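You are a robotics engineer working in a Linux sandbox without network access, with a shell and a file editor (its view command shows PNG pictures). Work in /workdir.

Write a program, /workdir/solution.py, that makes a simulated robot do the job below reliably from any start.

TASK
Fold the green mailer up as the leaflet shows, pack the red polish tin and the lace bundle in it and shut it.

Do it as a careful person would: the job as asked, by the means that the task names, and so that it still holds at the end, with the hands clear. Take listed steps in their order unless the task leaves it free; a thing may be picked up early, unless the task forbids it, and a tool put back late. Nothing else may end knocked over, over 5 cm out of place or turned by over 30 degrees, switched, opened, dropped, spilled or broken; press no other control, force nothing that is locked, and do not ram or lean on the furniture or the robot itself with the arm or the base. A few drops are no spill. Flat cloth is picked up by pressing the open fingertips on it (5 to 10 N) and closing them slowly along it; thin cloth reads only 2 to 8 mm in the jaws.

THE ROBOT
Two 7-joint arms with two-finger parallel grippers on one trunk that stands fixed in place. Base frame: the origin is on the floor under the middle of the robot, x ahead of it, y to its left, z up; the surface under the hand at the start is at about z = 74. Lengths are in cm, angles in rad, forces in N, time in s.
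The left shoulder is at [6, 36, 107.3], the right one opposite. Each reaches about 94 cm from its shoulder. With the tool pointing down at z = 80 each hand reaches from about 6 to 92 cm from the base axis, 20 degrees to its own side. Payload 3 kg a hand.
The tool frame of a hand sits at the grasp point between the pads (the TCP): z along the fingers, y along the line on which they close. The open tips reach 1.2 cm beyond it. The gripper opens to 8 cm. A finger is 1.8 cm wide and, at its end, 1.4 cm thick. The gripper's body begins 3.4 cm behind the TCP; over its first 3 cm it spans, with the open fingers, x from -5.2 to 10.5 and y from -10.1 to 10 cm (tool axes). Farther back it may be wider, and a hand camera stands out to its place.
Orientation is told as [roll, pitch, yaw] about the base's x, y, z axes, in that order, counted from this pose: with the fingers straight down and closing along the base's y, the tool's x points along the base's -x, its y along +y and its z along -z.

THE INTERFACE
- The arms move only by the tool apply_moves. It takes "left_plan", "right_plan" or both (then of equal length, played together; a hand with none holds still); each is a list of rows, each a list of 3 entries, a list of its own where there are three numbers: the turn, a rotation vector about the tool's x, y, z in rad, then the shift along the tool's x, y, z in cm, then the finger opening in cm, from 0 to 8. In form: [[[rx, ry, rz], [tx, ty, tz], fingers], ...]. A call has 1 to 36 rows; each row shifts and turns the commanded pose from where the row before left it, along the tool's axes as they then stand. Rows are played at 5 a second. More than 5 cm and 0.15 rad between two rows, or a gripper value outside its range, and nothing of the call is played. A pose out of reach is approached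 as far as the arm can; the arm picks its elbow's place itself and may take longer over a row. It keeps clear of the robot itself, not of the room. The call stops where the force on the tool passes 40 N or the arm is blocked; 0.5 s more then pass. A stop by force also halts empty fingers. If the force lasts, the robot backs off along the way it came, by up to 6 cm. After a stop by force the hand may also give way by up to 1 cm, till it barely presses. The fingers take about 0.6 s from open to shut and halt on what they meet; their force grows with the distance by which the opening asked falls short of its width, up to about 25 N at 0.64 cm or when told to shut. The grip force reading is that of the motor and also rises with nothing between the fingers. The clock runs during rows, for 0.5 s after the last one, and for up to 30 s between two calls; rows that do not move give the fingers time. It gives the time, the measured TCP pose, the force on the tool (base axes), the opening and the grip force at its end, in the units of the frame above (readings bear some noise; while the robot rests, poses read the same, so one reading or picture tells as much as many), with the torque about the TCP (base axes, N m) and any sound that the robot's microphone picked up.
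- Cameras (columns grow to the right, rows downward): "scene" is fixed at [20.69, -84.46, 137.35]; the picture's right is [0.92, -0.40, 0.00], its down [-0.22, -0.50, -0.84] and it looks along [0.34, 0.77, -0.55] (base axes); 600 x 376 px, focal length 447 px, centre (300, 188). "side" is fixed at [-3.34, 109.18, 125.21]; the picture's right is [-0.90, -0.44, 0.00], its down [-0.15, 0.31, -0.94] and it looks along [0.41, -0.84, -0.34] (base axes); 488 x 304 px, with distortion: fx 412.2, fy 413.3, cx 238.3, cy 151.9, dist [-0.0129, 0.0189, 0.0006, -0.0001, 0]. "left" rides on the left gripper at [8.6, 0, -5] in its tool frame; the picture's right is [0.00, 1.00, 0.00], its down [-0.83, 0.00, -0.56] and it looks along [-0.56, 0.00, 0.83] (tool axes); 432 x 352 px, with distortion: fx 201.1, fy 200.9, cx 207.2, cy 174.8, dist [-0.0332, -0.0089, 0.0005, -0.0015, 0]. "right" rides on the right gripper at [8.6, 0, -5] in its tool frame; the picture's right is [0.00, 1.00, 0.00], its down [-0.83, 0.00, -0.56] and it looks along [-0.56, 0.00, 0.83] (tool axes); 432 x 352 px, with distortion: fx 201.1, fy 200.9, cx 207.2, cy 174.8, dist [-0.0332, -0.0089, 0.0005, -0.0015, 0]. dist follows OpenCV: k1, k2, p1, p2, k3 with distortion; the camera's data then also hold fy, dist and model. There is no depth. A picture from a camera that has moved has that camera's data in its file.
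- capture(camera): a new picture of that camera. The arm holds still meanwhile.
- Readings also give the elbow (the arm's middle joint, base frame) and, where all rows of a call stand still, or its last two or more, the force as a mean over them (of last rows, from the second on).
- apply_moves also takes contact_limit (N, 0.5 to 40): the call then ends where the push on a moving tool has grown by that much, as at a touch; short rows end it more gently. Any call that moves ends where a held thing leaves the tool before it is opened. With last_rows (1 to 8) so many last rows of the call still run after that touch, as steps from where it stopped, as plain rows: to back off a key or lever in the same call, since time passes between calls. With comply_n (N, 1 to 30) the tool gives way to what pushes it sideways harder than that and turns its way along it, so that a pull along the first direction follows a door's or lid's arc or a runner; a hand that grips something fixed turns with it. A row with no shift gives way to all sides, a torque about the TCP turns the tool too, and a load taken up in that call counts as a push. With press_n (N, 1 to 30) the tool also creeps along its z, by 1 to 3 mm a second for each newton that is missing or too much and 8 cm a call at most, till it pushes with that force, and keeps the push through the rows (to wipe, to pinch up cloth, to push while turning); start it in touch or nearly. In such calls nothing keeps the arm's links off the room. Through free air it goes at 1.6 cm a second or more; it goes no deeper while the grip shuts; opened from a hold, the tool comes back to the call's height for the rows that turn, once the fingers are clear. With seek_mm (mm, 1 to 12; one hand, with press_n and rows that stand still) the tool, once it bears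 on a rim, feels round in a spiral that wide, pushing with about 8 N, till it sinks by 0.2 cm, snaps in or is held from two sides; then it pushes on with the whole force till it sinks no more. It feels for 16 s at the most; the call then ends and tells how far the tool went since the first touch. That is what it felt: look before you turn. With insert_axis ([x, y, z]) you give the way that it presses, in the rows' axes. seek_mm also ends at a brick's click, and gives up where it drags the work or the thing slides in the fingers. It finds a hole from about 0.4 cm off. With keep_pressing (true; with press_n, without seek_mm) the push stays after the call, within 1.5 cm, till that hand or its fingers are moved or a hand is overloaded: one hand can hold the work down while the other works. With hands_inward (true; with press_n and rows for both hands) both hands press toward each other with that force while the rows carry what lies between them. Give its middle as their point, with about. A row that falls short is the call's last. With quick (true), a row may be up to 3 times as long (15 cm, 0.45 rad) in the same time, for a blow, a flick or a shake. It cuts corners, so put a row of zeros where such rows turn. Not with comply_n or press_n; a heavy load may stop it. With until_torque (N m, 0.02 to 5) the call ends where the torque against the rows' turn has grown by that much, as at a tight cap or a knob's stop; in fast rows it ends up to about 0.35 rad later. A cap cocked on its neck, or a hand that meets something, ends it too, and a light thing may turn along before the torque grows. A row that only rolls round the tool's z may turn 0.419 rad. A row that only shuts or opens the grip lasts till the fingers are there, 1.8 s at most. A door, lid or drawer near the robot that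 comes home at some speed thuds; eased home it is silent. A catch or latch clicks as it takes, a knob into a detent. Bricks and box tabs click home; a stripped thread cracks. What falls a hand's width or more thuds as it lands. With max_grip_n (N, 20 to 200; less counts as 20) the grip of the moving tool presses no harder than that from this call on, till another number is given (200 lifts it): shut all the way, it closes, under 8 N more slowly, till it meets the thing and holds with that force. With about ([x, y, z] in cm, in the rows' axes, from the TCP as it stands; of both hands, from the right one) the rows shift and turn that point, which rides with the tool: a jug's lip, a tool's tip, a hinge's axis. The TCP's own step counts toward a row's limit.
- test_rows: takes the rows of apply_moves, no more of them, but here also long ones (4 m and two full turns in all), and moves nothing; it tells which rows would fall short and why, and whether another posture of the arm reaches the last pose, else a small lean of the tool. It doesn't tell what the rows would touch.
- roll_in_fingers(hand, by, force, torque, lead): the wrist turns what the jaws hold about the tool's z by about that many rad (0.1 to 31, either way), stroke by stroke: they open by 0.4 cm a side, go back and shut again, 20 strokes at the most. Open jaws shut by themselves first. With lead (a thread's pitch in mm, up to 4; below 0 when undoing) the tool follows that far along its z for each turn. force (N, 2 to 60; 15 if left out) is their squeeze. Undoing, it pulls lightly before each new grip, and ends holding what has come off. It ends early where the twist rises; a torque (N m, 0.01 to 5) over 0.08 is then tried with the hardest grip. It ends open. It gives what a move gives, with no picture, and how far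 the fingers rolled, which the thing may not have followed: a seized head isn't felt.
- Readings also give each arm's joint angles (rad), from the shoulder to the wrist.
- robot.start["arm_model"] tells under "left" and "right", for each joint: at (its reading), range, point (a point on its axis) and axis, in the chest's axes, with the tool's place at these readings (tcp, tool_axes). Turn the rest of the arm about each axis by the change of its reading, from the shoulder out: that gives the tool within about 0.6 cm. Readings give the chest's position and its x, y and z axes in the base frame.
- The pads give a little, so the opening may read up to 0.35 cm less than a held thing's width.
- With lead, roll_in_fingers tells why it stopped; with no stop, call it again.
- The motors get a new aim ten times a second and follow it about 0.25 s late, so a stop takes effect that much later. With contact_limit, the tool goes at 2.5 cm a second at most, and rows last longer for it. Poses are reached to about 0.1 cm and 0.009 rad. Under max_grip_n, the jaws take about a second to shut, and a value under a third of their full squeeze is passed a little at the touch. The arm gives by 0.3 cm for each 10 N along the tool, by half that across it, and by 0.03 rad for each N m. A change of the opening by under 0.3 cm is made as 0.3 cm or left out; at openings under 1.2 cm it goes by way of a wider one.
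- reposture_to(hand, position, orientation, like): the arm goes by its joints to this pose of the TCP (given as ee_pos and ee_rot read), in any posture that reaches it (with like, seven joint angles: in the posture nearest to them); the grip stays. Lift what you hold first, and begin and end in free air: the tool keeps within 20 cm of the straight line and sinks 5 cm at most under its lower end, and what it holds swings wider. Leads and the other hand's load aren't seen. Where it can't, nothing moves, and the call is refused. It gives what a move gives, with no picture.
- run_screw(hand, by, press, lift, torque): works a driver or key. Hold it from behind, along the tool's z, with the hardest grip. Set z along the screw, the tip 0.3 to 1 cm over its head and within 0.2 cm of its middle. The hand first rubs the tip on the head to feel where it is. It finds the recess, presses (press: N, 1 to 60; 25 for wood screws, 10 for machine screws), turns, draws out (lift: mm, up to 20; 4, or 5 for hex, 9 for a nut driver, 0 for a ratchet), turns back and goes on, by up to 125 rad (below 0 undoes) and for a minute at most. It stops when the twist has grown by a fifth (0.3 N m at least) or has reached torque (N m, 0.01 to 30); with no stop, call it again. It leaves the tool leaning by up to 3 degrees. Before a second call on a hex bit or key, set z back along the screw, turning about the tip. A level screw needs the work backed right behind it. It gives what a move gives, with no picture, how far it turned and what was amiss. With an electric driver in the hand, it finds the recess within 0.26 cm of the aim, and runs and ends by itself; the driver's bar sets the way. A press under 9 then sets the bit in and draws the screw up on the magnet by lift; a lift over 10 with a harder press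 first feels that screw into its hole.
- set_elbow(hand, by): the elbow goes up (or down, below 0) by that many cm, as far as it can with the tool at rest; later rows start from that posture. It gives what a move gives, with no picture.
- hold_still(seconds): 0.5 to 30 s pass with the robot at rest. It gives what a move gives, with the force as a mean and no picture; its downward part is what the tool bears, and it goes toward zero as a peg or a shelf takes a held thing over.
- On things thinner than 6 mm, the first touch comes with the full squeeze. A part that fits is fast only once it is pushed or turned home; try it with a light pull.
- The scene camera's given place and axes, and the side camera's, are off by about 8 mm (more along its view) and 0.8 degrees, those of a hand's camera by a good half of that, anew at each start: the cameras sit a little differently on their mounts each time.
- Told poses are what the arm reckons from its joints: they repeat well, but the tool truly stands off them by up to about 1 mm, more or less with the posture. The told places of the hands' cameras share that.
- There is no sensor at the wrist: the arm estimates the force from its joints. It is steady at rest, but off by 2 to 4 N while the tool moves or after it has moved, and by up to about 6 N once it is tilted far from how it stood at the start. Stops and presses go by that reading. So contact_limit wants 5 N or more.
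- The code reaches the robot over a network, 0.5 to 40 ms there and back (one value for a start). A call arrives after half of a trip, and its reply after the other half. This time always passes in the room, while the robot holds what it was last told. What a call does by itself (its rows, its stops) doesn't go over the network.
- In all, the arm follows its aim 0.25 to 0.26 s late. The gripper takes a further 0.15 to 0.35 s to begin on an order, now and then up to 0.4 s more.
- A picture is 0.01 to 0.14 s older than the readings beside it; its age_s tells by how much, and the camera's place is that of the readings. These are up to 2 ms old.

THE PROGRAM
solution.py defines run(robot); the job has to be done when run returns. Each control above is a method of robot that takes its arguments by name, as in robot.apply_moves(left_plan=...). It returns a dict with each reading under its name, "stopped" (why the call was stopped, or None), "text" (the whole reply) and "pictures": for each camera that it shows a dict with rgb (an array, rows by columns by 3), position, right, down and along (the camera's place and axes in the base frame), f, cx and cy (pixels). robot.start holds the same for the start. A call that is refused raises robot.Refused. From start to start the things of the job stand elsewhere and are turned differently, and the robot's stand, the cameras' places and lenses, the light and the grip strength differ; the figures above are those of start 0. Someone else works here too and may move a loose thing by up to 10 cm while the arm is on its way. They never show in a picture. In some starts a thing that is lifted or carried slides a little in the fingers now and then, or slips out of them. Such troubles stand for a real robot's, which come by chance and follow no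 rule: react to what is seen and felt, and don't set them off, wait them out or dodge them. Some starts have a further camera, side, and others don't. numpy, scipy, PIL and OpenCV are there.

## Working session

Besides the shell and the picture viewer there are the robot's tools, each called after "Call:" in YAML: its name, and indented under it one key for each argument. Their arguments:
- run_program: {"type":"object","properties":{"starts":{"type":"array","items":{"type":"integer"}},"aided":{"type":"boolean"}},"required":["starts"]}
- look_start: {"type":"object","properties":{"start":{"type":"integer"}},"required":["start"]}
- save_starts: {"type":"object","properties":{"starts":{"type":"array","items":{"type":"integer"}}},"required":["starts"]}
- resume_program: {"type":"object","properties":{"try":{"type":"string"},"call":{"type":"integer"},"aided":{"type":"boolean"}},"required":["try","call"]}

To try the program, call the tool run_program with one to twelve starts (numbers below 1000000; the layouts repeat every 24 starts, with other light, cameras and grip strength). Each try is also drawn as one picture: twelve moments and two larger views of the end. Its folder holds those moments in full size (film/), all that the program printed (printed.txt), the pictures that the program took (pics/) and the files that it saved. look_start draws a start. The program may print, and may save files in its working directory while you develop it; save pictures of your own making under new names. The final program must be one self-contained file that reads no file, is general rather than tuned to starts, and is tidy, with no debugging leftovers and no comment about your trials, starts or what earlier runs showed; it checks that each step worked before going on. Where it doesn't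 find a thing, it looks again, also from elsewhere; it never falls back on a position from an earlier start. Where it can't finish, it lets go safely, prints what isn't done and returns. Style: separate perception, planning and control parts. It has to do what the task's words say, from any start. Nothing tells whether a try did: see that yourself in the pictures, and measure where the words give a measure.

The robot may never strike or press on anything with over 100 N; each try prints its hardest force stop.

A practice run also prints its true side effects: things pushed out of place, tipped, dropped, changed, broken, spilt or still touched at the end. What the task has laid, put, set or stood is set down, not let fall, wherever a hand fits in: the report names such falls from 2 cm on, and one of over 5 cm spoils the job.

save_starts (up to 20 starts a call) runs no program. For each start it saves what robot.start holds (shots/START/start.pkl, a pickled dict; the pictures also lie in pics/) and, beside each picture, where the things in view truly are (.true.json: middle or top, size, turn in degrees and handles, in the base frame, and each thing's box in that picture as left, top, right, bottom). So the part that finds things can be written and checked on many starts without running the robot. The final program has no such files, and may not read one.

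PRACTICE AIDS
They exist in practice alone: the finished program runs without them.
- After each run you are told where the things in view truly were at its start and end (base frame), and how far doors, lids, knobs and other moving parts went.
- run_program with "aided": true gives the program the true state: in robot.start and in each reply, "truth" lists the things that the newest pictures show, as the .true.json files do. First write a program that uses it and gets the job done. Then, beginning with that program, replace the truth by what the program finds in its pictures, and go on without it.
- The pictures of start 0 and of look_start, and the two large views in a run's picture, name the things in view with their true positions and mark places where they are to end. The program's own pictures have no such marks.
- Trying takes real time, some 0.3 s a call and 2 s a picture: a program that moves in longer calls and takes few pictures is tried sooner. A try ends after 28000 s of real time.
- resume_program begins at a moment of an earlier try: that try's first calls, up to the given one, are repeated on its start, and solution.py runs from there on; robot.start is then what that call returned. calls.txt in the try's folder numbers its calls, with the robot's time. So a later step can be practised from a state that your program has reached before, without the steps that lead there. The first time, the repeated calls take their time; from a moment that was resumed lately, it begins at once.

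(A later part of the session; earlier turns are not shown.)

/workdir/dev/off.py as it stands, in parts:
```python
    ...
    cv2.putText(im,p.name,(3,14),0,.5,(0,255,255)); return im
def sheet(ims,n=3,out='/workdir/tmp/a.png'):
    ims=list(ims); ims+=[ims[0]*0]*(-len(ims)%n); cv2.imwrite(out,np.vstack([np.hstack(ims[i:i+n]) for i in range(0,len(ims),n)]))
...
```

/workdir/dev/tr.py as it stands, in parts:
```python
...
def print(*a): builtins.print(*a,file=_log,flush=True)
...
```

```bash
cd /workdir; ls runs/112_start1012/film | tr '\n' ' '; python3 - <<'EOF'
import cv2,glob,numpy as np
ims=[]
for s in range(1012,1024):
    im=cv2.imread('/workdir/runs/112_start%d/film.png'%s); ims.append(im)
print(ims[0].shape)
EOF
grep -n -i "refus\|reposture" runs/112_start1016/calls.txt | head -20; cat src/d_arm.py
```

```text
00_0s.png 01_37s.png 02_73s.png 03_119s.png 04_170s.png 05_239s.png 06_337s.png 07_474s.png 08_657s.png 09_770s.png 10_904s.png 11_1019s.png (1000, 1280, 3)
35:35 46.1 s reposture_to
54:54 101.3 s reposture_to
82:82 141.6 s reposture_to
106:106 171.8 s reposture_to
109:109 177.2 s reposture_to
166:166 269.4 s reposture_to
187:187 309.9 s reposture_to
211:211 344.4 s reposture_to
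242:242 398.9 s reposture_to
254:254 422.7 s reposture_to
262:262 440.0 s reposture_to
288:288 488.3 s reposture_to
353:353 597.1 s reposture_to
361:361 615.6 s reposture_to
369:369 633.2 s reposture_to
383:383 658.0 s reposture_to
480:480 808.7 s reposture_to
520:520 865.1 s reposture_to
531:531 886.7 s reposture_to
541:541 910.2 s reposture_to

# ============================================================================ planning: arms

CROSS = np.cross(np.eye(3)[:, None], np.eye(3))      # the cross product as a tensor
DAMPING = 1e-3 * np.eye(6)


class Kinematics:
    """One arm, from the model that the robot tells at the start."""

    def __init__(self, start, hand):
        model = start["arm_model"][hand]
        axes, chest = np.array(start["chest axes"]).T, np.array(start["chest position"])
        self.zero, self.limits = np.array(model["at"]), np.array(model["range"])
        self.lines, self.twists = [], []
        for point, axis in zip(model["point"] @ axes.T + chest, model["axis"] @ axes.T):
            axis, twist = axis / np.linalg.norm(axis), np.zeros((4, 4))
            twist[:3] = np.c_[np.cross(np.eye(3), axis), np.cross(point, axis)]
            self.lines.append(np.array([(*point, 1.0), (*axis, 0.0)]).T)
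            self.twists.append((twist, twist @ twist))
        self.tcp, self.tool = axes @ model["tcp"] + chest, axes @ np.array(model["tool_axes"]).T
        self.hand, self.shoulder = hand, self.lines[1][:3, 0]

    def extension(self, pose):
        """How far out from the shoulder the wrist is, seen from above."""
        return float(np.hypot(*(pose.p - WRIST * pose.rot[:, 2] - self.shoulder)[:2]))

    def room_for(self, other, pose):
        """How far the other hand is to its own side of this arm, which reaches to a pose. Seen from above."""
        line, offset = (pose.p - self.shoulder)[:2], (other.p - self.shoulder)[:2]
        if offset @ line > line @ line:
            return float(np.linalg.norm(offset - line))
        return SIDE_OF[self.hand] * (line[1] * offset[0] - line[0] * offset[1]) / np.linalg.norm(line)

    def parked(self, pose):
        """The pose with this orientation that has the wrist over the parking place."""
        return Pose(np.add(PARK[self.hand], (0.0, 0.0, WRIST)), pose.rot, pose.opening).backed(-WRIST)

    def way_up(self, pose):
        """The poses by which the hand leaves a pose upward. Near its shoulder it has to go outward as well."""
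        cramped = 37.0 - self.extension(pose)
        if cramped < 0.0:
            return [pose.over(OVERHEAD)]
        outward = toward(bearing(self.parked(pose).p - pose.p))
        return [pose.over(TABLE + 11.0), pose.over(OVERHEAD).shifted(1.2 * cramped * outward)]

    def eased(self, pose):
        """A pose a little higher, and nearer to the middle of the arm's reach."""
        outward = toward(bearing(pose.backed(WRIST).p - self.shoulder))
        return pose.shifted(5.0 * np.sign(50.0 - self.extension(pose)) * outward).raised(1.5)

    def forward(self, q):
        """The TCP, the tool's axes, and for each joint a point on its axis and that axis."""
        move, placed = np.eye(4), []
        for angle, (across, square), line in zip(q - self.zero, self.twists, self.lines):
            placed.append(move @ line)
            move = move + move @ (math.sin(angle) * across + (1.0 - math.cos(angle)) * square)
        points, axes = np.array(placed)[:, :3].transpose(2, 0, 1)
        return move[:3, :3] @ self.tcp + move[:3, 3], move[:3, :3] @ self.tool, points, axes

    def solve(self, pose, q, rounds=8, swivel=None):
        """Least joint motion from q to the pose; with swivel, the elbow is drawn that far out."""
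        for i in range(rounds):
            p, rot, points, axes = self.forward(q)
            error = np.concatenate([(pose.p - p) / 30.0, rotvec(pose.rot @ rot.T)])
            steering = swivel is not None and i < rounds - 6
            if error @ error < 1e-6 and not steering:
                break
            jac = np.concatenate([np.einsum("ijk,nj,nk->in", CROSS, axes, (p - points) / 30.0), axes.T])
            inverse = np.linalg.solve(jac @ jac.T + DAMPING, jac).T
            step = inverse @ error
            if steering:
                step += (np.eye(7)[2] - inverse @ jac[:, 2]) * (swivel - q[2])
            q = (q + step * min(1.0, 0.5 / (abs(step).max() + 1e-9))).clip(*self.limits.T)
        return q, math.sqrt(error @ error), points

    def ease(self, q, points, pose):
        """How far a posture is from joint limits, singularities, the robot's body, and a low or inward elbow."""
        limit = np.minimum(q - self.limits[:, 0], self.limits[:, 1] - q).min()
        _, outward, up = (points[3] - points[0]) * (1, SIDE_OF[self.hand], 1)
        body = min(4.0 * (2.88 - q[3]), (self.extension(pose) - 22.0) / 8.0)
        return min(limit + 0.25, 0.8 * q[5], 0.5 * (q[3] - 0.4), body, (up + 10.0) / 25.0, (outward + 25.0) / 25.0)

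    def follow(self, q, poses):
        """The worst ease along a path that is tracked from q, and the last posture."""
        worst = 9.0
        for pose in poses:
            q, error, points = self.solve(pose, q)
            worst = min(worst, self.ease(q, points, pose) if error < 4e-3 else -error)
            if worst < 0.0:
                break
        return worst, q

    def posture_for(self, path):
        """How well the arm can follow a path (below 0: not at all), and the parked posture in which to set out."""
        way = self.way_up(path[0])[::-1]
        legs = (dense(self.parked(path[0]), [self.parked(path[0]), way[0]], 8.0, 20.0),
                dense(way[0], way[1:] + path[:1], 8.0, 20.0), dense(path[0], path, 8.0, 20.0))
        best, wrists = (-9.0, None), ((-1, -2.4), (-1, 0.6), (1, -0.8))
        for low, swivel, (roll, twist) in itertools.product((2, 1), (1.1, 0.7, 0.2), wrists):
            before, after = sum(legs[:low], []), sum(legs[low:], [])
            seed = np.array([0.2 - 0.5 * swivel, 0.4 + 0.6 * swivel, swivel, 2.0, roll * swivel, 1.1, twist])
            q = self.solve(before[-1], seed, 24, swivel)[0]
            score = self.follow(q, after)[0]
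            if score > best[0] + 0.02:
                on_the_way, q = self.follow(q, before[::-1])
                best = max(best, (min(score, 1.5 * on_the_way), q), key=lambda option: option[0])
            if best[0] > 0.45:
                break
        return best
```

```bash
cd /workdir && python3 - <<'EOF'
import cv2,glob,numpy as np
ims=[]
for s in range(1012,1024):
    im=cv2.imread(sorted(glob.glob('/workdir/runs/112_start%d/film/*.png'%s))[-1]); im=cv2.resize(im,(400,int(400*im.shape[0]/im.shape[1])),interpolation=cv2.INTER_AREA)
    cv2.putText(im,str(s),(3,14),0,.5,(0,255,255)); ims.append(im)
cv2.imwrite('/workdir/tmp/a.png',np.vstack([np.hstack(ims[i:i+4]) for i in (0,4,8)]))
EOF
```

```text
(no output)
```

View /workdir/tmp/a.png

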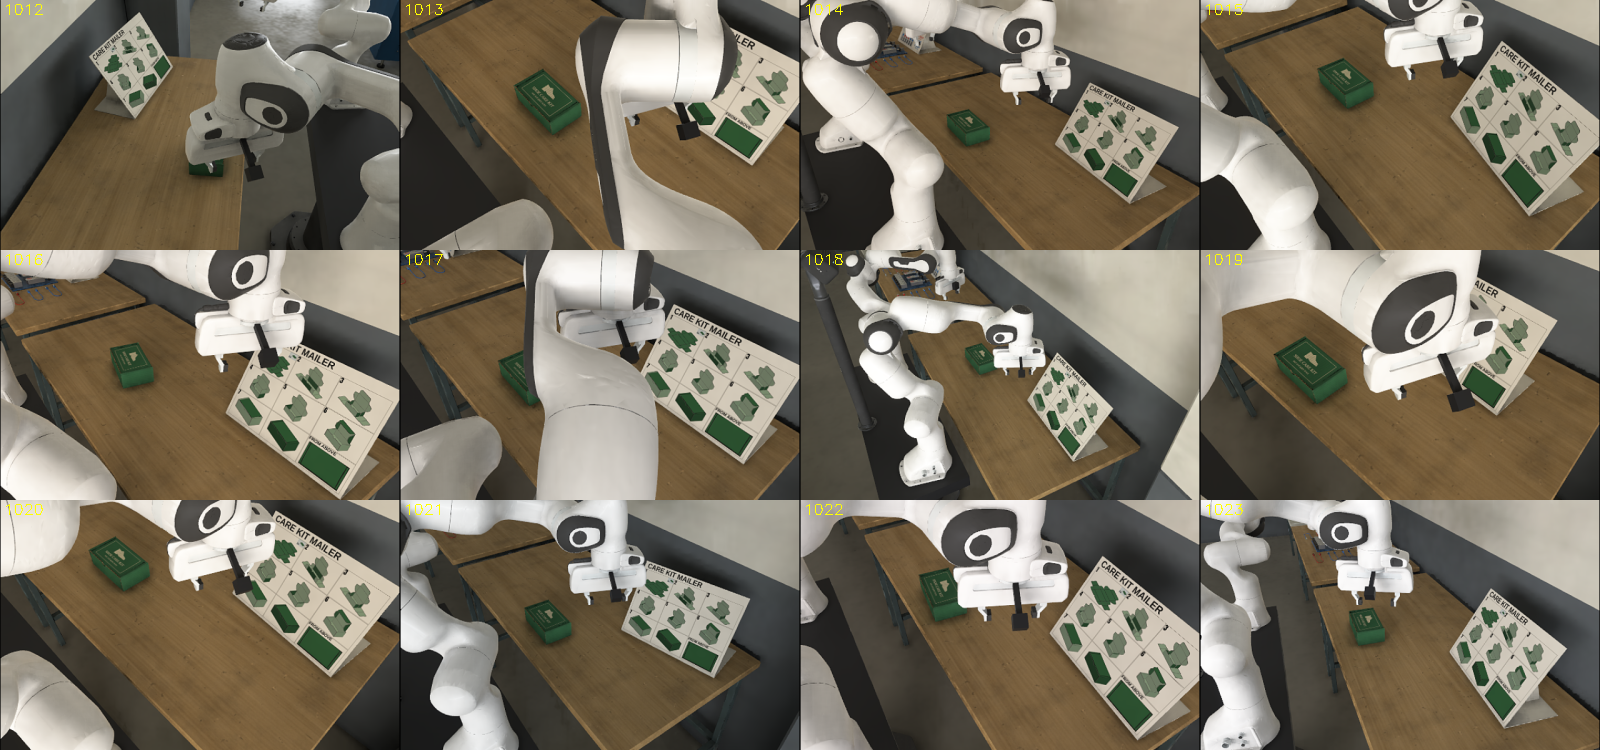

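Call:
run_program:
  starts: [1024,1025,1026,1027,1028,1029,1030,1031,1032,1033,1034,1035]

```text
start 1024: the program ran to its end; ended at 1035 s after 587 calls; force stops 0; side effects: none; picture: runs/113_start1024/film.png
truly, at the start (base frame, cm): green mailer middle [44.8, 4.0, 74.1], turned -105.0 degrees; red polish tin middle [38.6, 31.1, 75.0], turned -117.0 degrees; green mailer inside top [45.2, 3.9, 74.3], turned -105.0 degrees; lace bundle middle [30.0, -27.7, 74.8], turned -136.0 degrees; green mailer left inner wall middle [49.9, 23.3, 74.1], turned to 0.0 degrees (shut 90.0, open 0.0); green mailer left wall top middle [49.0, 19.9, 74.1], turned to 0.0 degrees (shut 90.0, open 0.0); green mailer left outer wall middle [48.1, 16.6, 74.1], turned to -0.0 degrees (shut 90.0, open 0.0); green mailer left front ear middle [39.5, 17.8, 74.1], turned to -0.0 degrees (shut 90.0, open 0.0); green mailer left back ear middle [56.3, 13.4, 74.1], turned to 0.0 degrees (shut 90.0, open 0.0); green mailer right back ear middle [50.1, -9.8, 74.1], turned to 0.0 degrees (shut 90.0, open 0.0); green mailer right lid wing middle [58.8, -11.1, 74.1], turned to 0.0 degrees (shut 90.0, open 0.0); green mailer front wall middle [36.3, 6.3, 74.1], turned to 0.0 degrees (shut 90.0, open 0.0); green mailer right wall top middle [40.5, -11.9, 74.1], turned to 0.0 degrees (shut 90.0, open 0.0); green mailer right inner wall middle [39.7, -15.2, 74.1], turned to 0.0 degrees (shut 90.0, open 0.0); leaflet middle [65.7, -38.3, 87.3], turned -72.0 degrees; green mailer right outer wall middle [41.4, -8.5, 74.1], turned to -0.0 degrees (shut 90.0, open 0.0)
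truly, at the end (base frame, cm): green mailer middle [52.6, 28.8, 74.1], turned -92.0 degrees; red polish tin middle [51.5, 32.3, 75.3], turned -119.0 degrees; green mailer inside top [53.0, 28.8, 74.3], turned -92.0 degrees; lace bundle middle [52.9, 26.0, 75.1], turned -146.0 degrees; green mailer left wall top middle [53.0, 38.3, 80.5], turned to 88.3 degrees (shut 90.0, open 0.0); green mailer left lid wing middle [53.1, 37.4, 77.9], turned to 92.2 degrees (shut 90.0, open 0.0); green mailer left front ear middle [49.8, 38.5, 77.2], turned to 89.5 degrees (shut 90.0, open 0.0); green mailer lid middle [52.7, 28.8, 80.2], turned to 91.5 degrees (shut 90.0, open 0.0); green mailer left outer wall middle [53.0, 38.7, 77.3], turned to 89.6 degrees (shut 90.0, open 0.0); green mailer left inner wall middle [53.0, 38.0, 77.4], turned to 91.0 degrees (shut 90.0, open 0.0); green mailer left back ear middle [56.1, 38.2, 77.1], turned to 89.5 degrees (shut 90.0, open 0.0); green mailer front wall middle [47.0, 29.0, 77.3], turned to 89.3 degrees (shut 90.0, open 0.0); green mailer tuck flap middle [47.3, 29.0, 77.2], turned to 88.1 degrees (shut 90.0, open 0.0); leaflet middle [65.7, -38.3, 87.3], turned -72.0 degrees; green mailer back wall middle [58.2, 28.6, 77.3], turned to 90.9 degrees (shut 90.0, open 0.0); green mailer right wall top middle [52.3, 19.3, 80.5], turned to 87.1 degrees (shut 90.0, open 0.0)
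truly, parts that move: green mailer left inner wall turns from 90 (shut) to 0 (open) degrees: 0 at the start, -0.2 to 123 on the way, 91 at the end; green mailer left wall top turns from 90 (shut) to 0 (open) degrees: 0 at the start, -0.2 to 90.5 on the way, 88.3 at the end; green mailer left outer wall turns from 90 (shut) to 0 (open) degrees: -0 at the start, -0.8 to 90.5 on the way, 89.6 at the end; green mailer left front ear turns from 90 (shut) to 0 (open) degrees: -0 at the start, -0 to 164.2 on the way, 89.5 at the end; green mailer left back ear turns from 90 (shut) to 0 (open) degrees: 0 at the start, -57.4 to 151.6 on the way, 89.5 at the end; green mailer right back ear turns from 90 (shut) to 0 (open) degrees: 0 at the start, -57.4 to 160.1 on the way, 89.5 at the end; green mailer right lid wing turns from 90 (shut) to 0 (open) degrees: 0 at the start, 0 to 172 on the way, 92.3 at the end; green mailer front wall turns from 90 (shut) to 0 (open) degrees: 0 at the start, 0 to 90 on the way, 89.3 at the end
The mailer is folded, packed and shut.

start 1025: the program ran to its end; ended at 1175 s after 650 calls; force stops 0; side effects: none; picture: runs/113_start1025/film.png
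truly, at the start (base frame, cm): green mailer middle [58.5, 4.9, 74.1], turned -24.0 degrees; red polish tin middle [36.1, 23.4, 75.0], turned 109.0 degrees; green mailer inside top [58.7, 5.3, 74.3], turned -24.0 degrees; lace bundle middle [62.3, -19.7, 74.8], turned -25.0 degrees; green mailer left back ear middle [51.0, 17.7, 74.1], turned to 0.0 degrees (shut 90.0, open 0.0); green mailer left wall top middle [43.4, 11.5, 74.1], turned to 0.0 degrees (shut 90.0, open 0.0); green mailer left outer wall middle [46.6, 10.1, 74.1], turned to -0.0 degrees (shut 90.0, open 0.0); green mailer left lid wing middle [55.4, 25.3, 74.1], turned to 0.0 degrees (shut 90.0, open 0.0); green mailer left inner wall middle [40.3, 12.9, 74.1], turned to 0.0 degrees (shut 90.0, open 0.0); green mailer back wall middle [62.0, 13.0, 74.1], turned to -0.0 degrees (shut 90.0, open 0.0); green mailer lid middle [65.5, 20.9, 74.1], turned to -0.0 degrees (shut 90.0, open 0.0); green mailer left front ear middle [44.0, 1.8, 74.1], turned to -0.0 degrees (shut 90.0, open 0.0); green mailer tuck flap middle [68.8, 28.4, 74.1], turned to -0.0 degrees (shut 90.0, open 0.0); green mailer front wall middle [55.0, -3.1, 74.1], turned to 0.0 degrees (shut 90.0, open 0.0); green mailer right front ear middle [66.0, -7.9, 74.1], turned to -0.0 degrees (shut 90.0, open 0.0); green mailer right back ear middle [73.0, 8.0, 74.1], turned to 0.0 degrees (shut 90.0, open 0.0)
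truly, at the end (base frame, cm): green mailer middle [43.3, 1.8, 74.1], turned -93.0 degrees; red polish tin middle [42.1, 5.3, 75.3], turned -160.0 degrees; green mailer inside top [43.7, 1.8, 74.3], turned -93.0 degrees; lace bundle middle [43.5, -0.9, 75.1], turned 33.0 degrees; green mailer left wall top middle [43.8, 11.3, 80.5], turned to 87.2 degrees (shut 90.0, open 0.0); green mailer right wall top middle [42.8, -7.7, 80.5], turned to 86.9 degrees (shut 90.0, open 0.0); green mailer left outer wall middle [43.8, 11.7, 77.3], turned to 89.6 degrees (shut 90.0, open 0.0)
truly, parts that move: green mailer left back ear turns from 90 (shut) to 0 (open) degrees: 0 at the start, -63.9 to 154.5 on the way, 89.5 at the end; green mailer left wall top turns from 90 (shut) to 0 (open) degrees: 0 at the start, 0 to 90.1 on the way, 87.2 at the end; green mailer left outer wall turns from 90 (shut) to 0 (open) degrees: -0 at the start, -3.3 to 90.5 on the way, 89.6 at the end; green mailer left lid wing turns from 90 (shut) to 0 (open) degrees: 0 at the start, 0 to 172 on the way, 92.5 at the end; green mailer left inner wall turns from 90 (shut) to 0 (open) degrees: 0 at the start, 0 to 127.2 on the way, 92.2 at the end; green mailer back wall turns from 90 (shut) to 0 (open) degrees: -0 at the start, -0.4 to 159.5 on the way, 91.2 at the end; green mailer lid turns from 90 (shut) to 0 (open) degrees: -0 at the start, -0.7 to 91.2 on the way, 91.2 at the end; green mailer left front ear turns from 90 (shut) to 0 (open) degrees: -0 at the start, -2.1 to 161 on the way, 89.5 at the end
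The mailer is folded, packed and shut.

start 1026: the program ran to its end; ended at 1057 s after 619 calls; force stops 0; side effects: none; picture: runs/113_start1026/film.png
truly, at the start (base frame, cm): green mailer middle [43.8, -13.4, 74.1], turned -98.0 degrees; red polish tin middle [66.3, 5.8, 75.0], turned -22.0 degrees; green mailer inside top [44.2, -13.4, 74.3], turned -98.0 degrees; lace bundle middle [37.0, -40.6, 74.8], turned 150.0 degrees; green mailer right inner wall middle [40.9, -33.1, 74.1], turned to 0.0 degrees (shut 90.0, open 0.0); green mailer right wall top middle [41.4, -29.7, 74.1], turned to 0.0 degrees (shut 90.0, open 0.0); green mailer left back ear middle [54.1, -2.7, 74.1], turned to 0.0 degrees (shut 90.0, open 0.0); green mailer right outer wall middle [41.9, -26.2, 74.1], turned to -0.0 degrees (shut 90.0, open 0.0); green mailer left outer wall middle [45.6, -0.5, 74.1], turned to -0.0 degrees (shut 90.0, open 0.0); green mailer left wall top middle [46.1, 2.9, 74.1], turned to 0.0 degrees (shut 90.0, open 0.0); green mailer right back ear middle [50.6, -26.5, 74.1], turned to 0.0 degrees (shut 90.0, open 0.0); green mailer left inner wall middle [46.6, 6.3, 74.1], turned to 0.0 degrees (shut 90.0, open 0.0); green mailer left lid wing middle [62.7, -5.0, 74.1], turned to 0.0 degrees (shut 90.0, open 0.0); green mailer back wall middle [52.5, -14.6, 74.1], turned to -0.0 degrees (shut 90.0, open 0.0); green mailer right front ear middle [33.5, -24.0, 74.1], turned to -0.0 degrees (shut 90.0, open 0.0); green mailer left front ear middle [36.9, -0.3, 74.1], turned to -0.0 degrees (shut 90.0, open 0.0)
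truly, at the end (base frame, cm): green mailer middle [52.8, 11.1, 74.1], turned -82.0 degrees; red polish tin middle [51.1, 14.2, 75.3], turned -14.0 degrees; green mailer inside top [53.2, 11.2, 74.3], turned -82.0 degrees; lace bundle middle [53.7, 8.4, 75.1], turned 44.0 degrees; green mailer left wall top middle [51.5, 20.5, 80.5], turned to 87.8 degrees (shut 90.0, open 0.0); green mailer left outer wall middle [51.4, 20.9, 77.3], turned to 89.6 degrees (shut 90.0, open 0.0); green mailer left lid wing middle [51.7, 19.7, 77.9], turned to 91.9 degrees (shut 90.0, open 0.0); green mailer left front ear middle [48.3, 20.1, 77.2], turned to 89.5 degrees (shut 90.0, open 0.0); green mailer left inner wall middle [51.5, 20.1, 77.4], turned to 91.5 degrees (shut 90.0, open 0.0); green mailer left back ear middle [54.5, 21.0, 77.1], turned to 89.5 degrees (shut 90.0, open 0.0); green mailer lid middle [52.9, 11.1, 80.2], turned to 91.5 degrees (shut 90.0, open 0.0)
truly, parts that move: green mailer right inner wall turns from 90 (shut) to 0 (open) degrees: 0 at the start, 0 to 130.1 on the way, 93.6 at the end; green mailer right wall top turns from 90 (shut) to 0 (open) degrees: 0 at the start, -0.2 to 89.6 on the way, 85.7 at the end; green mailer left back ear turns from 90 (shut) to 0 (open) degrees: 0 at the start, -59.9 to 152 on the way, 89.5 at the end; green mailer right outer wall turns from 90 (shut) to 0 (open) degrees: -0 at the start, -9.6 to 90.5 on the way, 89.6 at the end; green mailer left outer wall turns from 90 (shut) to 0 (open) degrees: -0 at the start, -1.4 to 90.5 on the way, 89.6 at the end; green mailer left wall top turns from 90 (shut) to 0 (open) degrees: 0 at the start, 0 to 90.7 on the way, 87.8 at the end; green mailer right back ear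 turns from 90 (shut) to 0 (open) degrees: 0 at the start, -59.9 to 164.6 on the way, 89.5 at the end; green mailer left inner wall turns from 90 (shut) to 0 (open) degrees: 0 at the start, 0 to 123.2 on the way, 91.5 at the end
Trying to pack the lace bundle: the lace bundle slipped out of the fingers.
The mailer is folded, packed and shut.

start 1027: the program ran to its end; ended at 1045 s after 600 calls; force stops 1, the hardest at 40 N; side effects: none; picture: runs/113_start1027/film.png
truly, at the start (base frame, cm): green mailer middle [45.0, -11.1, 74.1], turned 31.0 degrees; red polish tin middle [44.2, 27.6, 75.0], turned -130.0 degrees; green mailer inside top [44.8, -10.7, 74.3], turned 31.0 degrees; lace bundle middle [53.5, -33.6, 74.8], turned -28.0 degrees; green mailer right lid wing middle [45.5, 9.6, 74.1], turned to 0.0 degrees (shut 90.0, open 0.0); green mailer right back ear middle [50.9, 2.6, 74.1], turned to 0.0 degrees (shut 90.0, open 0.0); green mailer lid middle [36.0, 3.9, 74.1], turned to -0.0 degrees (shut 90.0, open 0.0); green mailer back wall middle [40.5, -3.5, 74.1], turned to -0.0 degrees (shut 90.0, open 0.0); green mailer right outer wall middle [56.2, -4.4, 74.1], turned to -0.0 degrees (shut 90.0, open 0.0); green mailer right wall top middle [59.2, -2.6, 74.1], turned to 0.0 degrees (shut 90.0, open 0.0); green mailer right inner wall middle [62.1, -0.8, 74.1], turned to 0.0 degrees (shut 90.0, open 0.0); green mailer tuck flap middle [31.8, 11.0, 74.1], turned to -0.0 degrees (shut 90.0, open 0.0); green mailer front wall middle [49.5, -18.6, 74.1], turned to 0.0 degrees (shut 90.0, open 0.0); green mailer left front ear middle [39.2, -24.7, 74.1], turned to -0.0 degrees (shut 90.0, open 0.0); green mailer right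 front ear middle [59.8, -12.3, 74.1], turned to -0.0 degrees (shut 90.0, open 0.0); green mailer left lid wing middle [26.6, -1.7, 74.1], turned to 0.0 degrees (shut 90.0, open 0.0)
truly, at the end (base frame, cm): green mailer middle [52.4, 10.9, 74.1], turned -87.0 degrees; red polish tin middle [50.8, 14.5, 75.3], turned -127.0 degrees; green mailer inside top [52.8, 10.9, 74.3], turned -87.0 degrees; lace bundle middle [53.1, 8.4, 75.1], turned 40.0 degrees; green mailer left wall top middle [51.9, 20.4, 80.5], turned to 86.7 degrees (shut 90.0, open 0.0); green mailer left outer wall middle [51.9, 20.7, 77.3], turned to 89.6 degrees (shut 90.0, open 0.0); green mailer left front ear middle [48.7, 20.2, 77.2], turned to 89.5 degrees (shut 90.0, open 0.0); green mailer left lid wing middle [52.0, 19.5, 77.9], turned to 92.9 degrees (shut 90.0, open 0.0); green mailer left inner wall middle [51.9, 20.0, 77.4], turned to 92.7 degrees (shut 90.0, open 0.0); green mailer left back ear middle [55.0, 20.5, 77.1], turned to 89.5 degrees (shut 90.0, open 0.0); green mailer lid middle [52.4, 10.9, 80.2], turned to 91.2 degrees (shut 90.0, open 0.0)
truly, parts that move: green mailer right lid wing turns from 90 (shut) to 0 (open) degrees: 0 at the start, 0 to 172 on the way, 92.4 at the end; green mailer right back ear turns from 90 (shut) to 0 (open) degrees: 0 at the start, -59.1 to 159.8 on the way, 89.5 at the end; green mailer lid turns from 90 (shut) to 0 (open) degrees: -0 at the start, -0.9 to 91.3 on the way, 91.2 at the end; green mailer back wall turns from 90 (shut) to 0 (open) degrees: -0 at the start, -0.4 to 158 on the way, 91.2 at the end; green mailer right outer wall turns from 90 (shut) to 0 (open) degrees: -0 at the start, -11.3 to 90.5 on the way, 89.6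 at the end; green mailer right wall top turns from 90 (shut) to 0 (open) degrees: 0 at the start, -0.2 to 90.5 on the way, 87 at the end; green mailer right inner wall turns from 90 (shut) to 0 (open) degrees: 0 at the start, 0 to 133.3 on the way, 92.4 at the end; green mailer tuck flap turns from 90 (shut) to 0 (open) degrees: -0 at the start, -0 to 106.1 on the way, 88.4 at the end
The mailer is folded, packed and shut.

start 1028: the program ran to its end; ended at 1073 s after 619 calls; force stops 0; side effects: none; picture: runs/113_start1028/film.png
truly, at the start (base frame, cm): green mailer middle [52.4, -9.2, 74.1], turned 29.0 degrees; red polish tin middle [65.8, 25.8, 75.0], turned -42.0 degrees; green mailer inside top [52.2, -8.8, 74.3], turned 29.0 degrees; lace bundle middle [55.7, -30.8, 74.8], turned 176.0 degrees; green mailer right lid wing middle [53.5, 11.4, 74.1], turned to 0.0 degrees (shut 90.0, open 0.0); green mailer right back ear middle [58.7, 4.2, 74.1], turned to 0.0 degrees (shut 90.0, open 0.0); green mailer lid middle [43.9, 6.1, 74.1], turned to -0.0 degrees (shut 90.0, open 0.0); green mailer back wall middle [48.1, -1.5, 74.1], turned to -0.0 degrees (shut 90.0, open 0.0); green mailer left front ear middle [46.1, -22.6, 74.1], turned to -0.0 degrees (shut 90.0, open 0.0); green mailer tuck flap middle [39.9, 13.3, 74.1], turned to -0.0 degrees (shut 90.0, open 0.0); green mailer right outer wall middle [63.7, -2.9, 74.1], turned to -0.0 degrees (shut 90.0, open 0.0); green mailer right wall top middle [66.8, -1.2, 74.1], turned to 0.0 degrees (shut 90.0, open 0.0); green mailer front wall middle [56.6, -16.9, 74.1], turned to 0.0 degrees (shut 90.0, open 0.0); green mailer right inner wall middle [69.8, 0.5, 74.1],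 turned to 0.0 degrees (shut 90.0, open 0.0); green mailer left outer wall middle [41.0, -15.5, 74.1], turned to -0.0 degrees (shut 90.0, open 0.0); green mailer left wall top middle [37.9, -17.2, 74.1], turned to -0.0 degrees (shut 90.0, open 0.0)
truly, at the end (base frame, cm): green mailer middle [52.4, 8.4, 74.1], turned -81.0 degrees; red polish tin middle [50.5, 11.7, 75.3], turned -79.0 degrees; green mailer inside top [52.8, 8.5, 74.3], turned -81.0 degrees; lace bundle middle [53.1, 6.1, 75.1], turned -137.0 degrees; green mailer left wall top middle [51.0, 17.8, 80.5], turned to 87.6 degrees (shut 90.0, open 0.0); green mailer left outer wall middle [50.9, 18.2, 77.3], turned to 89.6 degrees (shut 90.0, open 0.0); green mailer left lid wing middle [51.2, 17.0, 77.9], turned to 90.9 degrees (shut 90.0, open 0.0); green mailer left front ear middle [47.8, 17.3, 77.2], turned to 89.5 degrees (shut 90.0, open 0.0); green mailer left inner wall middle [51.0, 17.5, 77.4], turned to 91.8 degrees (shut 90.0, open 0.0); green mailer left back ear middle [54.0, 18.3, 77.1], turned to 89.5 degrees (shut 90.0, open 0.0)
truly, parts that move: green mailer right lid wing turns from 90 (shut) to 0 (open) degrees: 0 at the start, 0 to 172 on the way, 92.4 at the end; green mailer right back ear turns from 90 (shut) to 0 (open) degrees: 0 at the start, -62.9 to 165.2 on the way, 89.5 at the end; green mailer lid turns from 90 (shut) to 0 (open) degrees: -0 at the start, -0.6 to 91.4 on the way, 91.4 at the end; green mailer back wall turns from 90 (shut) to 0 (open) degrees: -0 at the start, -0.4 to 159.3 on the way, 91 at the end; green mailer left front ear turns from 90 (shut) to 0 (open) degrees: -0 at the start, -1.7 to 165.5 on the way, 89.5 at the end; green mailer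 tuck flap turns from 90 (shut) to 0 (open) degrees: -0 at the start, -0 to 105.6 on the way, 88.1 at the end; green mailer right outer wall turns from 90 (shut) to 0 (open) degrees: -0 at the start, -9.1 to 90.5 on the way, 89.6 at the end; green mailer right wall top turns from 90 (shut) to 0 (open) degrees: 0 at the start, -0.2 to 90.8 on the way, 87.6 at the end
The mailer is folded, packed and shut.

start 1029: the program ran to its end; ended at 1222 s after 720 calls; force stops 0; side effects: none; picture: runs/113_start1029/film.png
truly, at the start (base frame, cm): green mailer middle [55.3, 9.8, 74.1], turned 63.0 degrees; red polish tin middle [62.4, 41.3, 75.0], turned -95.0 degrees; green mailer inside top [54.9, 9.9, 74.3], turned 63.0 degrees; lace bundle middle [36.3, -34.9, 74.8], turned 18.0 degrees; green mailer right inner wall middle [64.4, 27.5, 74.1], turned to 0.0 degrees (shut 90.0, open 0.0); green mailer right wall top middle [62.8, 24.4, 74.1], turned to 0.0 degrees (shut 90.0, open 0.0); green mailer right back ear middle [53.0, 24.4, 74.1], turned to 0.0 degrees (shut 90.0, open 0.0); green mailer right outer wall middle [61.2, 21.3, 74.1], turned to -0.0 degrees (shut 90.0, open 0.0); green mailer right lid wing middle [44.7, 27.5, 74.1], turned to 0.0 degrees (shut 90.0, open 0.0); green mailer left front ear middle [57.6, -4.9, 74.1], turned to -0.0 degrees (shut 90.0, open 0.0); green mailer left inner wall middle [46.2, -8.0, 74.1], turned to 0.0 degrees (shut 90.0, open 0.0); green mailer left wall top middle [47.8, -4.9, 74.1], turned to 0.0 degrees (shut 90.0, open 0.0); green mailer left outer wall middle [49.4, -1.8, 74.1], turned to -0.0 degrees (shut 90.0, open 0.0); green mailer right front ear middle [68.5, 16.5, 74.1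], turned to -0.0 degrees (shut 90.0, open 0.0); green mailer back wall middle [47.4, 13.8, 74.1], turned to -0.0 degrees (shut 90.0, open 0.0); green mailer left back ear middle [42.1, 3.0, 74.1], turned to 0.0 degrees (shut 90.0, open 0.0)
truly, at the end (base frame, cm): green mailer middle [52.4, 29.4, 74.1], turned -93.0 degrees; red polish tin middle [51.2, 31.9, 75.3], turned -99.0 degrees; green mailer inside top [52.8, 29.4, 74.3], turned -93.0 degrees; lace bundle middle [52.6, 26.4, 75.1], turned -148.0 degrees; green mailer left wall top middle [52.9, 38.9, 80.5], turned to 86.5 degrees (shut 90.0, open 0.0); green mailer lid middle [52.5, 29.4, 80.2], turned to 91.5 degrees (shut 90.0, open 0.0); green mailer left lid wing middle [53.0, 38.0, 77.9], turned to 92.0 degrees (shut 90.0, open 0.0); green mailer left front ear middle [49.8, 39.1, 77.2], turned to 89.5 degrees (shut 90.0, open 0.0); green mailer left inner wall middle [52.9, 38.5, 77.4], turned to 92.8 degrees (shut 90.0, open 0.0); green mailer left outer wall middle [53.0, 39.2, 77.3], turned to 89.6 degrees (shut 90.0, open 0.0); green mailer left back ear middle [56.0, 38.7, 77.1], turned to 89.5 degrees (shut 90.0, open 0.0); green mailer front wall middle [46.7, 29.7, 77.3], turned to 89.5 degrees (shut 90.0, open 0.0); green mailer tuck flap middle [47.0, 29.7, 77.2], turned to 88.1 degrees (shut 90.0, open 0.0); green mailer back wall middle [58.0, 29.1, 77.3], turned to 90.9 degrees (shut 90.0, open 0.0); green mailer right wall top middle [51.9, 19.9, 80.5], turned to 86.1 degrees (shut 90.0, open 0.0); green mailer right lid wing middle [52.0, 20.9, 77.9], turned to 93.9 degrees (shut 90.0, open 0.0)
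truly, parts that move: green mailer right inner wall turns from 90 (shut) to 0 (open) degrees: 0 at the start, 0 to 136.8 on the way, 93.2 at the end; green mailer right wall top turns from 90 (shut) to 0 (open) degrees: 0 at the start, -0.2 to 90.6 on the way, 86.1 at the end; green mailer right back ear turns from 90 (shut) to 0 (open) degrees: 0 at the start, -67.4 to 163.3 on the way, 89.5 at the end; green mailer right outer wall turns from 90 (shut) to 0 (open) degrees: -0 at the start, -11 to 90.5 on the way, 89.6 at the end; green mailer right lid wing turns from 90 (shut) to 0 (open) degrees: 0 at the start, 0 to 172 on the way, 93.9 at the end; green mailer left front ear turns from 90 (shut) to 0 (open) degrees: -0 at the start, -0 to 163.7 on the way, 89.5 at the end; green mailer left inner wall turns from 90 (shut) to 0 (open) degrees: 0 at the start, -0.1 to 124.2 on the way, 92.8 at the end; green mailer left wall top turns from 90 (shut) to 0 (open) degrees: 0 at the start, -0.2 to 89.9 on the way, 86.5 at the end
Trying to lock the left wall: it did not hold.
Trying to pack the lace bundle: the lace bundle slipped out of the fingers.
The mailer is folded, packed and shut.

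start 1030: the program ran to its end; ended at 1034 s after 612 calls; force stops 0; side effects: none; picture: runs/113_start1030/film.png
truly, at the start (base frame, cm): green mailer middle [54.4, 1.3, 74.1], turned -83.0 degrees; red polish tin middle [65.2, 25.1, 75.0], turned 38.0 degrees; green mailer inside top [54.8, 1.3, 74.3], turned -83.0 degrees; lace bundle middle [53.3, -37.0, 74.8], turned -75.0 degrees; green mailer left inner wall middle [51.9, 21.1, 74.1], turned to 0.0 degrees (shut 90.0, open 0.0); green mailer left wall top middle [52.3, 17.7, 74.1], turned to 0.0 degrees (shut 90.0, open 0.0); green mailer left outer wall middle [52.8, 14.2, 74.1], turned to -0.0 degrees (shut 90.0, open 0.0); green mailer left front ear middle [44.3, 12.1, 74.1], turned to -0.0 degrees (shut 90.0, open 0.0); green mailer right inner wall middle [56.8, -18.5, 74.1], turned to 0.0 degrees (shut 90.0, open 0.0); green mailer left back ear middle [61.5, 14.3, 74.1], turned to 0.0 degrees (shut 90.0, open 0.0); green mailer right wall top middle [56.4, -15.1, 74.1], turned to 0.0 degrees (shut 90.0, open 0.0); green mailer right back ear middle [64.4, -9.5, 74.1], turned to 0.0 degrees (shut 90.0, open 0.0); green mailer right outer wall middle [56.0, -11.6, 74.1], turned to -0.0 degrees (shut 90.0, open 0.0); leaflet middle [85.5, -39.8, 87.3], turned -78.0 degrees; green mailer right lid wing middle [73.1, -7.5, 74.1], turned to 0.0 degrees (shut 90.0, open 0.0); green mailer left lid wing middle [70.4, 14.4, 74.1], turned to 0.0 degrees (shut 90.0, open 0.0)
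truly, at the end (base frame, cm): green mailer middle [49.6, 2.2, 74.1], turned -98.0 degrees; red polish tin middle [48.7, 6.0, 75.3], turned -16.0 degrees; green mailer inside top [50.0, 2.2, 74.3], turned -98.0 degrees; lace bundle middle [49.5, -0.3, 75.1], turned -152.0 degrees; green mailer left wall top middle [50.9, 11.7, 80.5], turned to 87.3 degrees (shut 90.0, open 0.0); green mailer right wall top middle [48.2, -7.2, 80.5], turned to 87.1 degrees (shut 90.0, open 0.0); green mailer left front ear middle [47.7, 12.1, 77.2], turned to 89.5 degrees (shut 90.0, open 0.0); green mailer left outer wall middle [50.9, 12.0, 77.3], turned to 89.6 degrees (shut 90.0, open 0.0)
truly, parts that move: green mailer left inner wall turns from 90 (shut) to 0 (open) degrees: 0 at the start, -0.1 to 124.1 on the way, 92.1 at the end; green mailer left wall top turns from 90 (shut) to 0 (open) degrees: 0 at the start, -0.2 to 89.9 on the way, 87.3 at the end; green mailer left outer wall turns from 90 (shut) to 0 (open) degrees: -0 at the start, -1.3 to 90.5 on the way, 89.6 at the end; green mailer left front ear turns from 90 (shut) to 0 (open) degrees: -0 at the start, -0 to 160.7 on the way, 89.5 at the end; green mailer right inner wall turns from 90 (shut) to 0 (open) degrees: 0 at the start, 0 to 132.4 on the way, 92.2 at the end; green mailer left back ear turns from 90 (shut) to 0 (open) degrees: 0 at the start, -55.7 to 152.6 on the way, 89.5 at the end; green mailer right wall top turns from 90 (shut) to 0 (open) degrees: 0 at the start, -0.3 to 90.4 on the way, 87.1 at the end; green mailer right back ear turns from 90 (shut) to 0 (open) degrees: 0 at the start, -55.7 to 160.4 on the way, 89.5 at the end
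Trying to pack the lace bundle: the right hand was stopped: stopped in row 5 (right hand): the held thing left the tool; the commanded pose is now the measured one.
The mailer is folded, packed and shut.

start 1031: the program ran to its end; ended at 1024 s after 592 calls; force stops 0; side effects: none; picture: runs/113_start1031/film.png
truly, at the start (base frame, cm): green mailer middle [45.3, 2.1, 74.1], turned 25.0 degrees; red polish tin middle [38.9, 41.0, 75.0], turned 173.0 degrees; green mailer inside top [45.2, 2.5, 74.3], turned 25.0 degrees; lace bundle middle [40.7, -28.3, 74.8], turned -73.0 degrees; green mailer front wall middle [49.0, -5.9, 74.1], turned to 0.0 degrees (shut 90.0, open 0.0); green mailer right lid wing middle [48.1, 22.6, 74.1], turned to 0.0 degrees (shut 90.0, open 0.0); green mailer left front ear middle [38.0, -10.7, 74.1], turned to -0.0 degrees (shut 90.0, open 0.0); green mailer right back ear middle [52.6, 15.0, 74.1], turned to 0.0 degrees (shut 90.0, open 0.0); green mailer right inner wall middle [63.4, 10.4, 74.1], turned to 0.0 degrees (shut 90.0, open 0.0); green mailer right front ear middle [59.8, -0.8, 74.1], turned to -0.0 degrees (shut 90.0, open 0.0); green mailer right wall top middle [60.3, 9.0, 74.1], turned to 0.0 degrees (shut 90.0, open 0.0); green mailer right outer wall middle [57.2, 7.5, 74.1], turned to -0.0 degrees (shut 90.0, open 0.0); leaflet middle [80.5, -42.7, 87.3], turned -91.0 degrees; green mailer left outer wall middle [33.5, -3.3, 74.1], turned to -0.0 degrees (shut 90.0, open 0.0); green mailer lid middle [38.1, 18.0, 74.1], turned to -0.0 degrees (shut 90.0, open 0.0); green mailer tuck flap middle [34.6, 25.5, 74.1], turned to -0.0 degrees (shut 90.0, open 0.0)
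truly, at the end (base frame, cm): green mailer middle [52.6, 17.7, 74.1], turned -92.0 degrees; red polish tin middle [51.4, 21.3, 75.3], turned 170.0 degrees; green mailer inside top [53.0, 17.7, 74.3], turned -92.0 degrees; lace bundle middle [52.6, 15.4, 75.1], turned -145.0 degrees; green mailer left wall top middle [53.0, 27.2, 80.5], turned to 87.1 degrees (shut 90.0, open 0.0); green mailer left front ear middle [49.8, 27.4, 77.2], turned to 89.5 degrees (shut 90.0, open 0.0); green mailer left outer wall middle [53.0, 27.6, 77.3], turned to 89.6 degrees (shut 90.0, open 0.0); green mailer left lid wing middle [53.1, 26.3, 77.9], turned to 92.2 degrees (shut 90.0, open 0.0); green mailer left inner wall middle [53.0, 26.8, 77.4], turned to 92.3 degrees (shut 90.0, open 0.0); green mailer left back ear middle [56.1, 27.1, 77.1], turned to 89.5 degrees (shut 90.0, open 0.0); green mailer lid middle [52.7, 17.7, 80.2], turned to 91.5 degrees (shut 90.0, open 0.0); green mailer front wall middle [46.9, 18.0, 77.3], turned to 89.4 degrees (shut 90.0, open 0.0); green mailer tuck flap middle [47.2, 17.9, 77.2], turned to 88.1 degrees (shut 90.0, open 0.0); green mailer back wall middle [58.2, 17.5, 77.3], turned to 90.9 degrees (shut 90.0, open 0.0)
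truly, parts that move: green mailer front wall turns from 90 (shut) to 0 (open) degrees: 0 at the start, 0 to 90.1 on the way, 89.4 at the end; green mailer right lid wing turns from 90 (shut) to 0 (open) degrees: 0 at the start, 0 to 172 on the way, 91.9 at the end; green mailer left front ear turns from 90 (shut) to 0 (open) degrees: -0 at the start, -0 to 161.8 on the way, 89.5 at the end; green mailer right back ear turns from 90 (shut) to 0 (open) degrees: 0 at the start, -53.8 to 162.1 on the way, 89.5 at the end; green mailer right inner wall turns from 90 (shut) to 0 (open) degrees: 0 at the start, 0 to 133.7 on the way, 92.9 at the end; green mailer right front ear turns from 90 (shut) to 0 (open) degrees: -0 at the start, -1.2 to 165.3 on the way, 89.5 at the end; green mailer right wall top turns from 90 (shut) to 0 (open) degrees: 0 at the start, -0.2 to 90.3 on the way, 86.5 at the end; green mailer right outer wall turns from 90 (shut) to 0 (open) degrees: -0 at the start, -8.4 to 90.5 on the way, 89.6 at the end
The mailer is folded, packed and shut.

start 1032: the program ran to its end; ended at 1020 s after 588 calls; force stops 1, the hardest at 40 N; side effects: none; picture: runs/113_start1032/film.png
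truly, at the start (base frame, cm): green mailer middle [45.2, 10.8, 74.1], turned -72.0 degrees; red polish tin middle [51.6, 37.5, 75.0], turned 73.0 degrees; green mailer inside top [45.5, 11.0, 74.3], turned -72.0 degrees; lace bundle middle [63.2, -5.1, 74.8], turned -134.0 degrees; green mailer right lid wing middle [65.2, 5.9, 74.1], turned to 0.0 degrees (shut 90.0, open 0.0); green mailer right back ear middle [57.2, 2.2, 74.1], turned to 0.0 degrees (shut 90.0, open 0.0); green mailer left inner wall middle [38.9, 29.7, 74.1], turned to 0.0 degrees (shut 90.0, open 0.0); green mailer left wall top middle [40.0, 26.5, 74.1], turned to 0.0 degrees (shut 90.0, open 0.0); green mailer left back ear middle [49.6, 24.9, 74.1], turned to 0.0 degrees (shut 90.0, open 0.0); green mailer right inner wall middle [51.4, -8.1, 74.1], turned to 0.0 degrees (shut 90.0, open 0.0); green mailer left outer wall middle [41.1, 23.2, 74.1], turned to -0.0 degrees (shut 90.0, open 0.0); green mailer right wall top middle [50.3, -4.8, 74.1], turned to 0.0 degrees (shut 90.0, open 0.0); green mailer right outer wall middle [49.3, -1.5, 74.1], turned to -0.0 degrees (shut 90.0, open 0.0); green mailer left lid wing middle [58.3, 26.8, 74.1], turned to 0.0 degrees (shut 90.0, open 0.0); green mailer lid middle [61.7, 16.3, 74.1], turned to -0.0 degrees (shut 90.0, open 0.0); green mailer tuck flap middle [69.6, 18.9, 74.1], turned to -0.0 degrees (shut 90.0, open 0.0)
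truly, at the end (base frame, cm): green mailer middle [49.4, 22.9, 74.1], turned -97.0 degrees; red polish tin middle [48.4, 26.1, 75.3], turned 66.0 degrees; green mailer inside top [49.8, 22.8, 74.3], turned -97.0 degrees; lace bundle middle [49.4, 20.0, 75.1], turned -151.0 degrees; green mailer left wall top middle [50.6, 32.3, 80.5], turned to 87.5 degrees (shut 90.0, open 0.0); green mailer left lid wing middle [50.6, 31.4, 77.9], turned to 92.6 degrees (shut 90.0, open 0.0); green mailer left front ear middle [47.4, 32.7, 77.2], turned to 89.5 degrees (shut 90.0, open 0.0); green mailer left outer wall middle [50.6, 32.6, 77.3], turned to 89.6 degrees (shut 90.0, open 0.0); green mailer left inner wall middle [50.5, 31.9, 77.4], turned to 91.9 degrees (shut 90.0, open 0.0); green mailer left back ear middle [53.7, 31.9, 77.1], turned to 89.5 degrees (shut 90.0, open 0.0); green mailer lid middle [49.4, 22.9, 80.2], turned to 91.5 degrees (shut 90.0, open 0.0); green mailer front wall middle [43.7, 23.6, 77.3], turned to 89.3 degrees (shut 90.0, open 0.0); green mailer tuck flap middle [44.0, 23.6, 77.2], turned to 88.1 degrees (shut 90.0, open 0.0); green mailer back wall middle [54.9, 22.1, 77.3], turned to 91.0 degrees (shut 90.0, open 0.0); green mailer right wall top middle [48.1, 13.4, 80.5], turned to 87.7 degrees (shut 90.0, open 0.0); leaflet middle [74.2, -37.9, 87.3], turned -93.0 degrees
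truly, parts that move: green mailer right lid wing turns from 90 (shut) to 0 (open) degrees: 0 at the start, -0.5 to 172 on the way, 92.1 at the end; green mailer right back ear turns from 90 (shut) to 0 (open) degrees: 0 at the start, -64 to 162.9 on the way, 89.5 at the end; green mailer left inner wall turns from 90 (shut) to 0 (open) degrees: 0 at the start, -0.2 to 122.7 on the way, 91.9 at the end; green mailer left wall top turns from 90 (shut) to 0 (open) degrees: 0 at the start, -0.3 to 90.3 on the way, 87.5 at the end; green mailer left back ear turns from 90 (shut) to 0 (open) degrees: 0 at the start, -64 to 150.6 on the way, 89.5 at the end; green mailer right inner wall turns from 90 (shut) to 0 (open) degrees: 0 at the start, 0 to 132.5 on the way, 91.6 at the end; green mailer left outer wall turns from 90 (shut) to 0 (open) degrees: -0 at the start, -2.1 to 90.5 on the way, 89.6 at the end; green mailer right wall top turns from 90 (shut) to 0 (open) degrees: 0 at the start, -0.2 to 90.8 on the way, 87.7 at the end
The mailer is folded, packed and shut.

start 1033: the program ran to its end; ended at 1226 s after 704 calls; force stops 4, the hardest at 40 N; side effects: none; picture: runs/113_start1033/film.png
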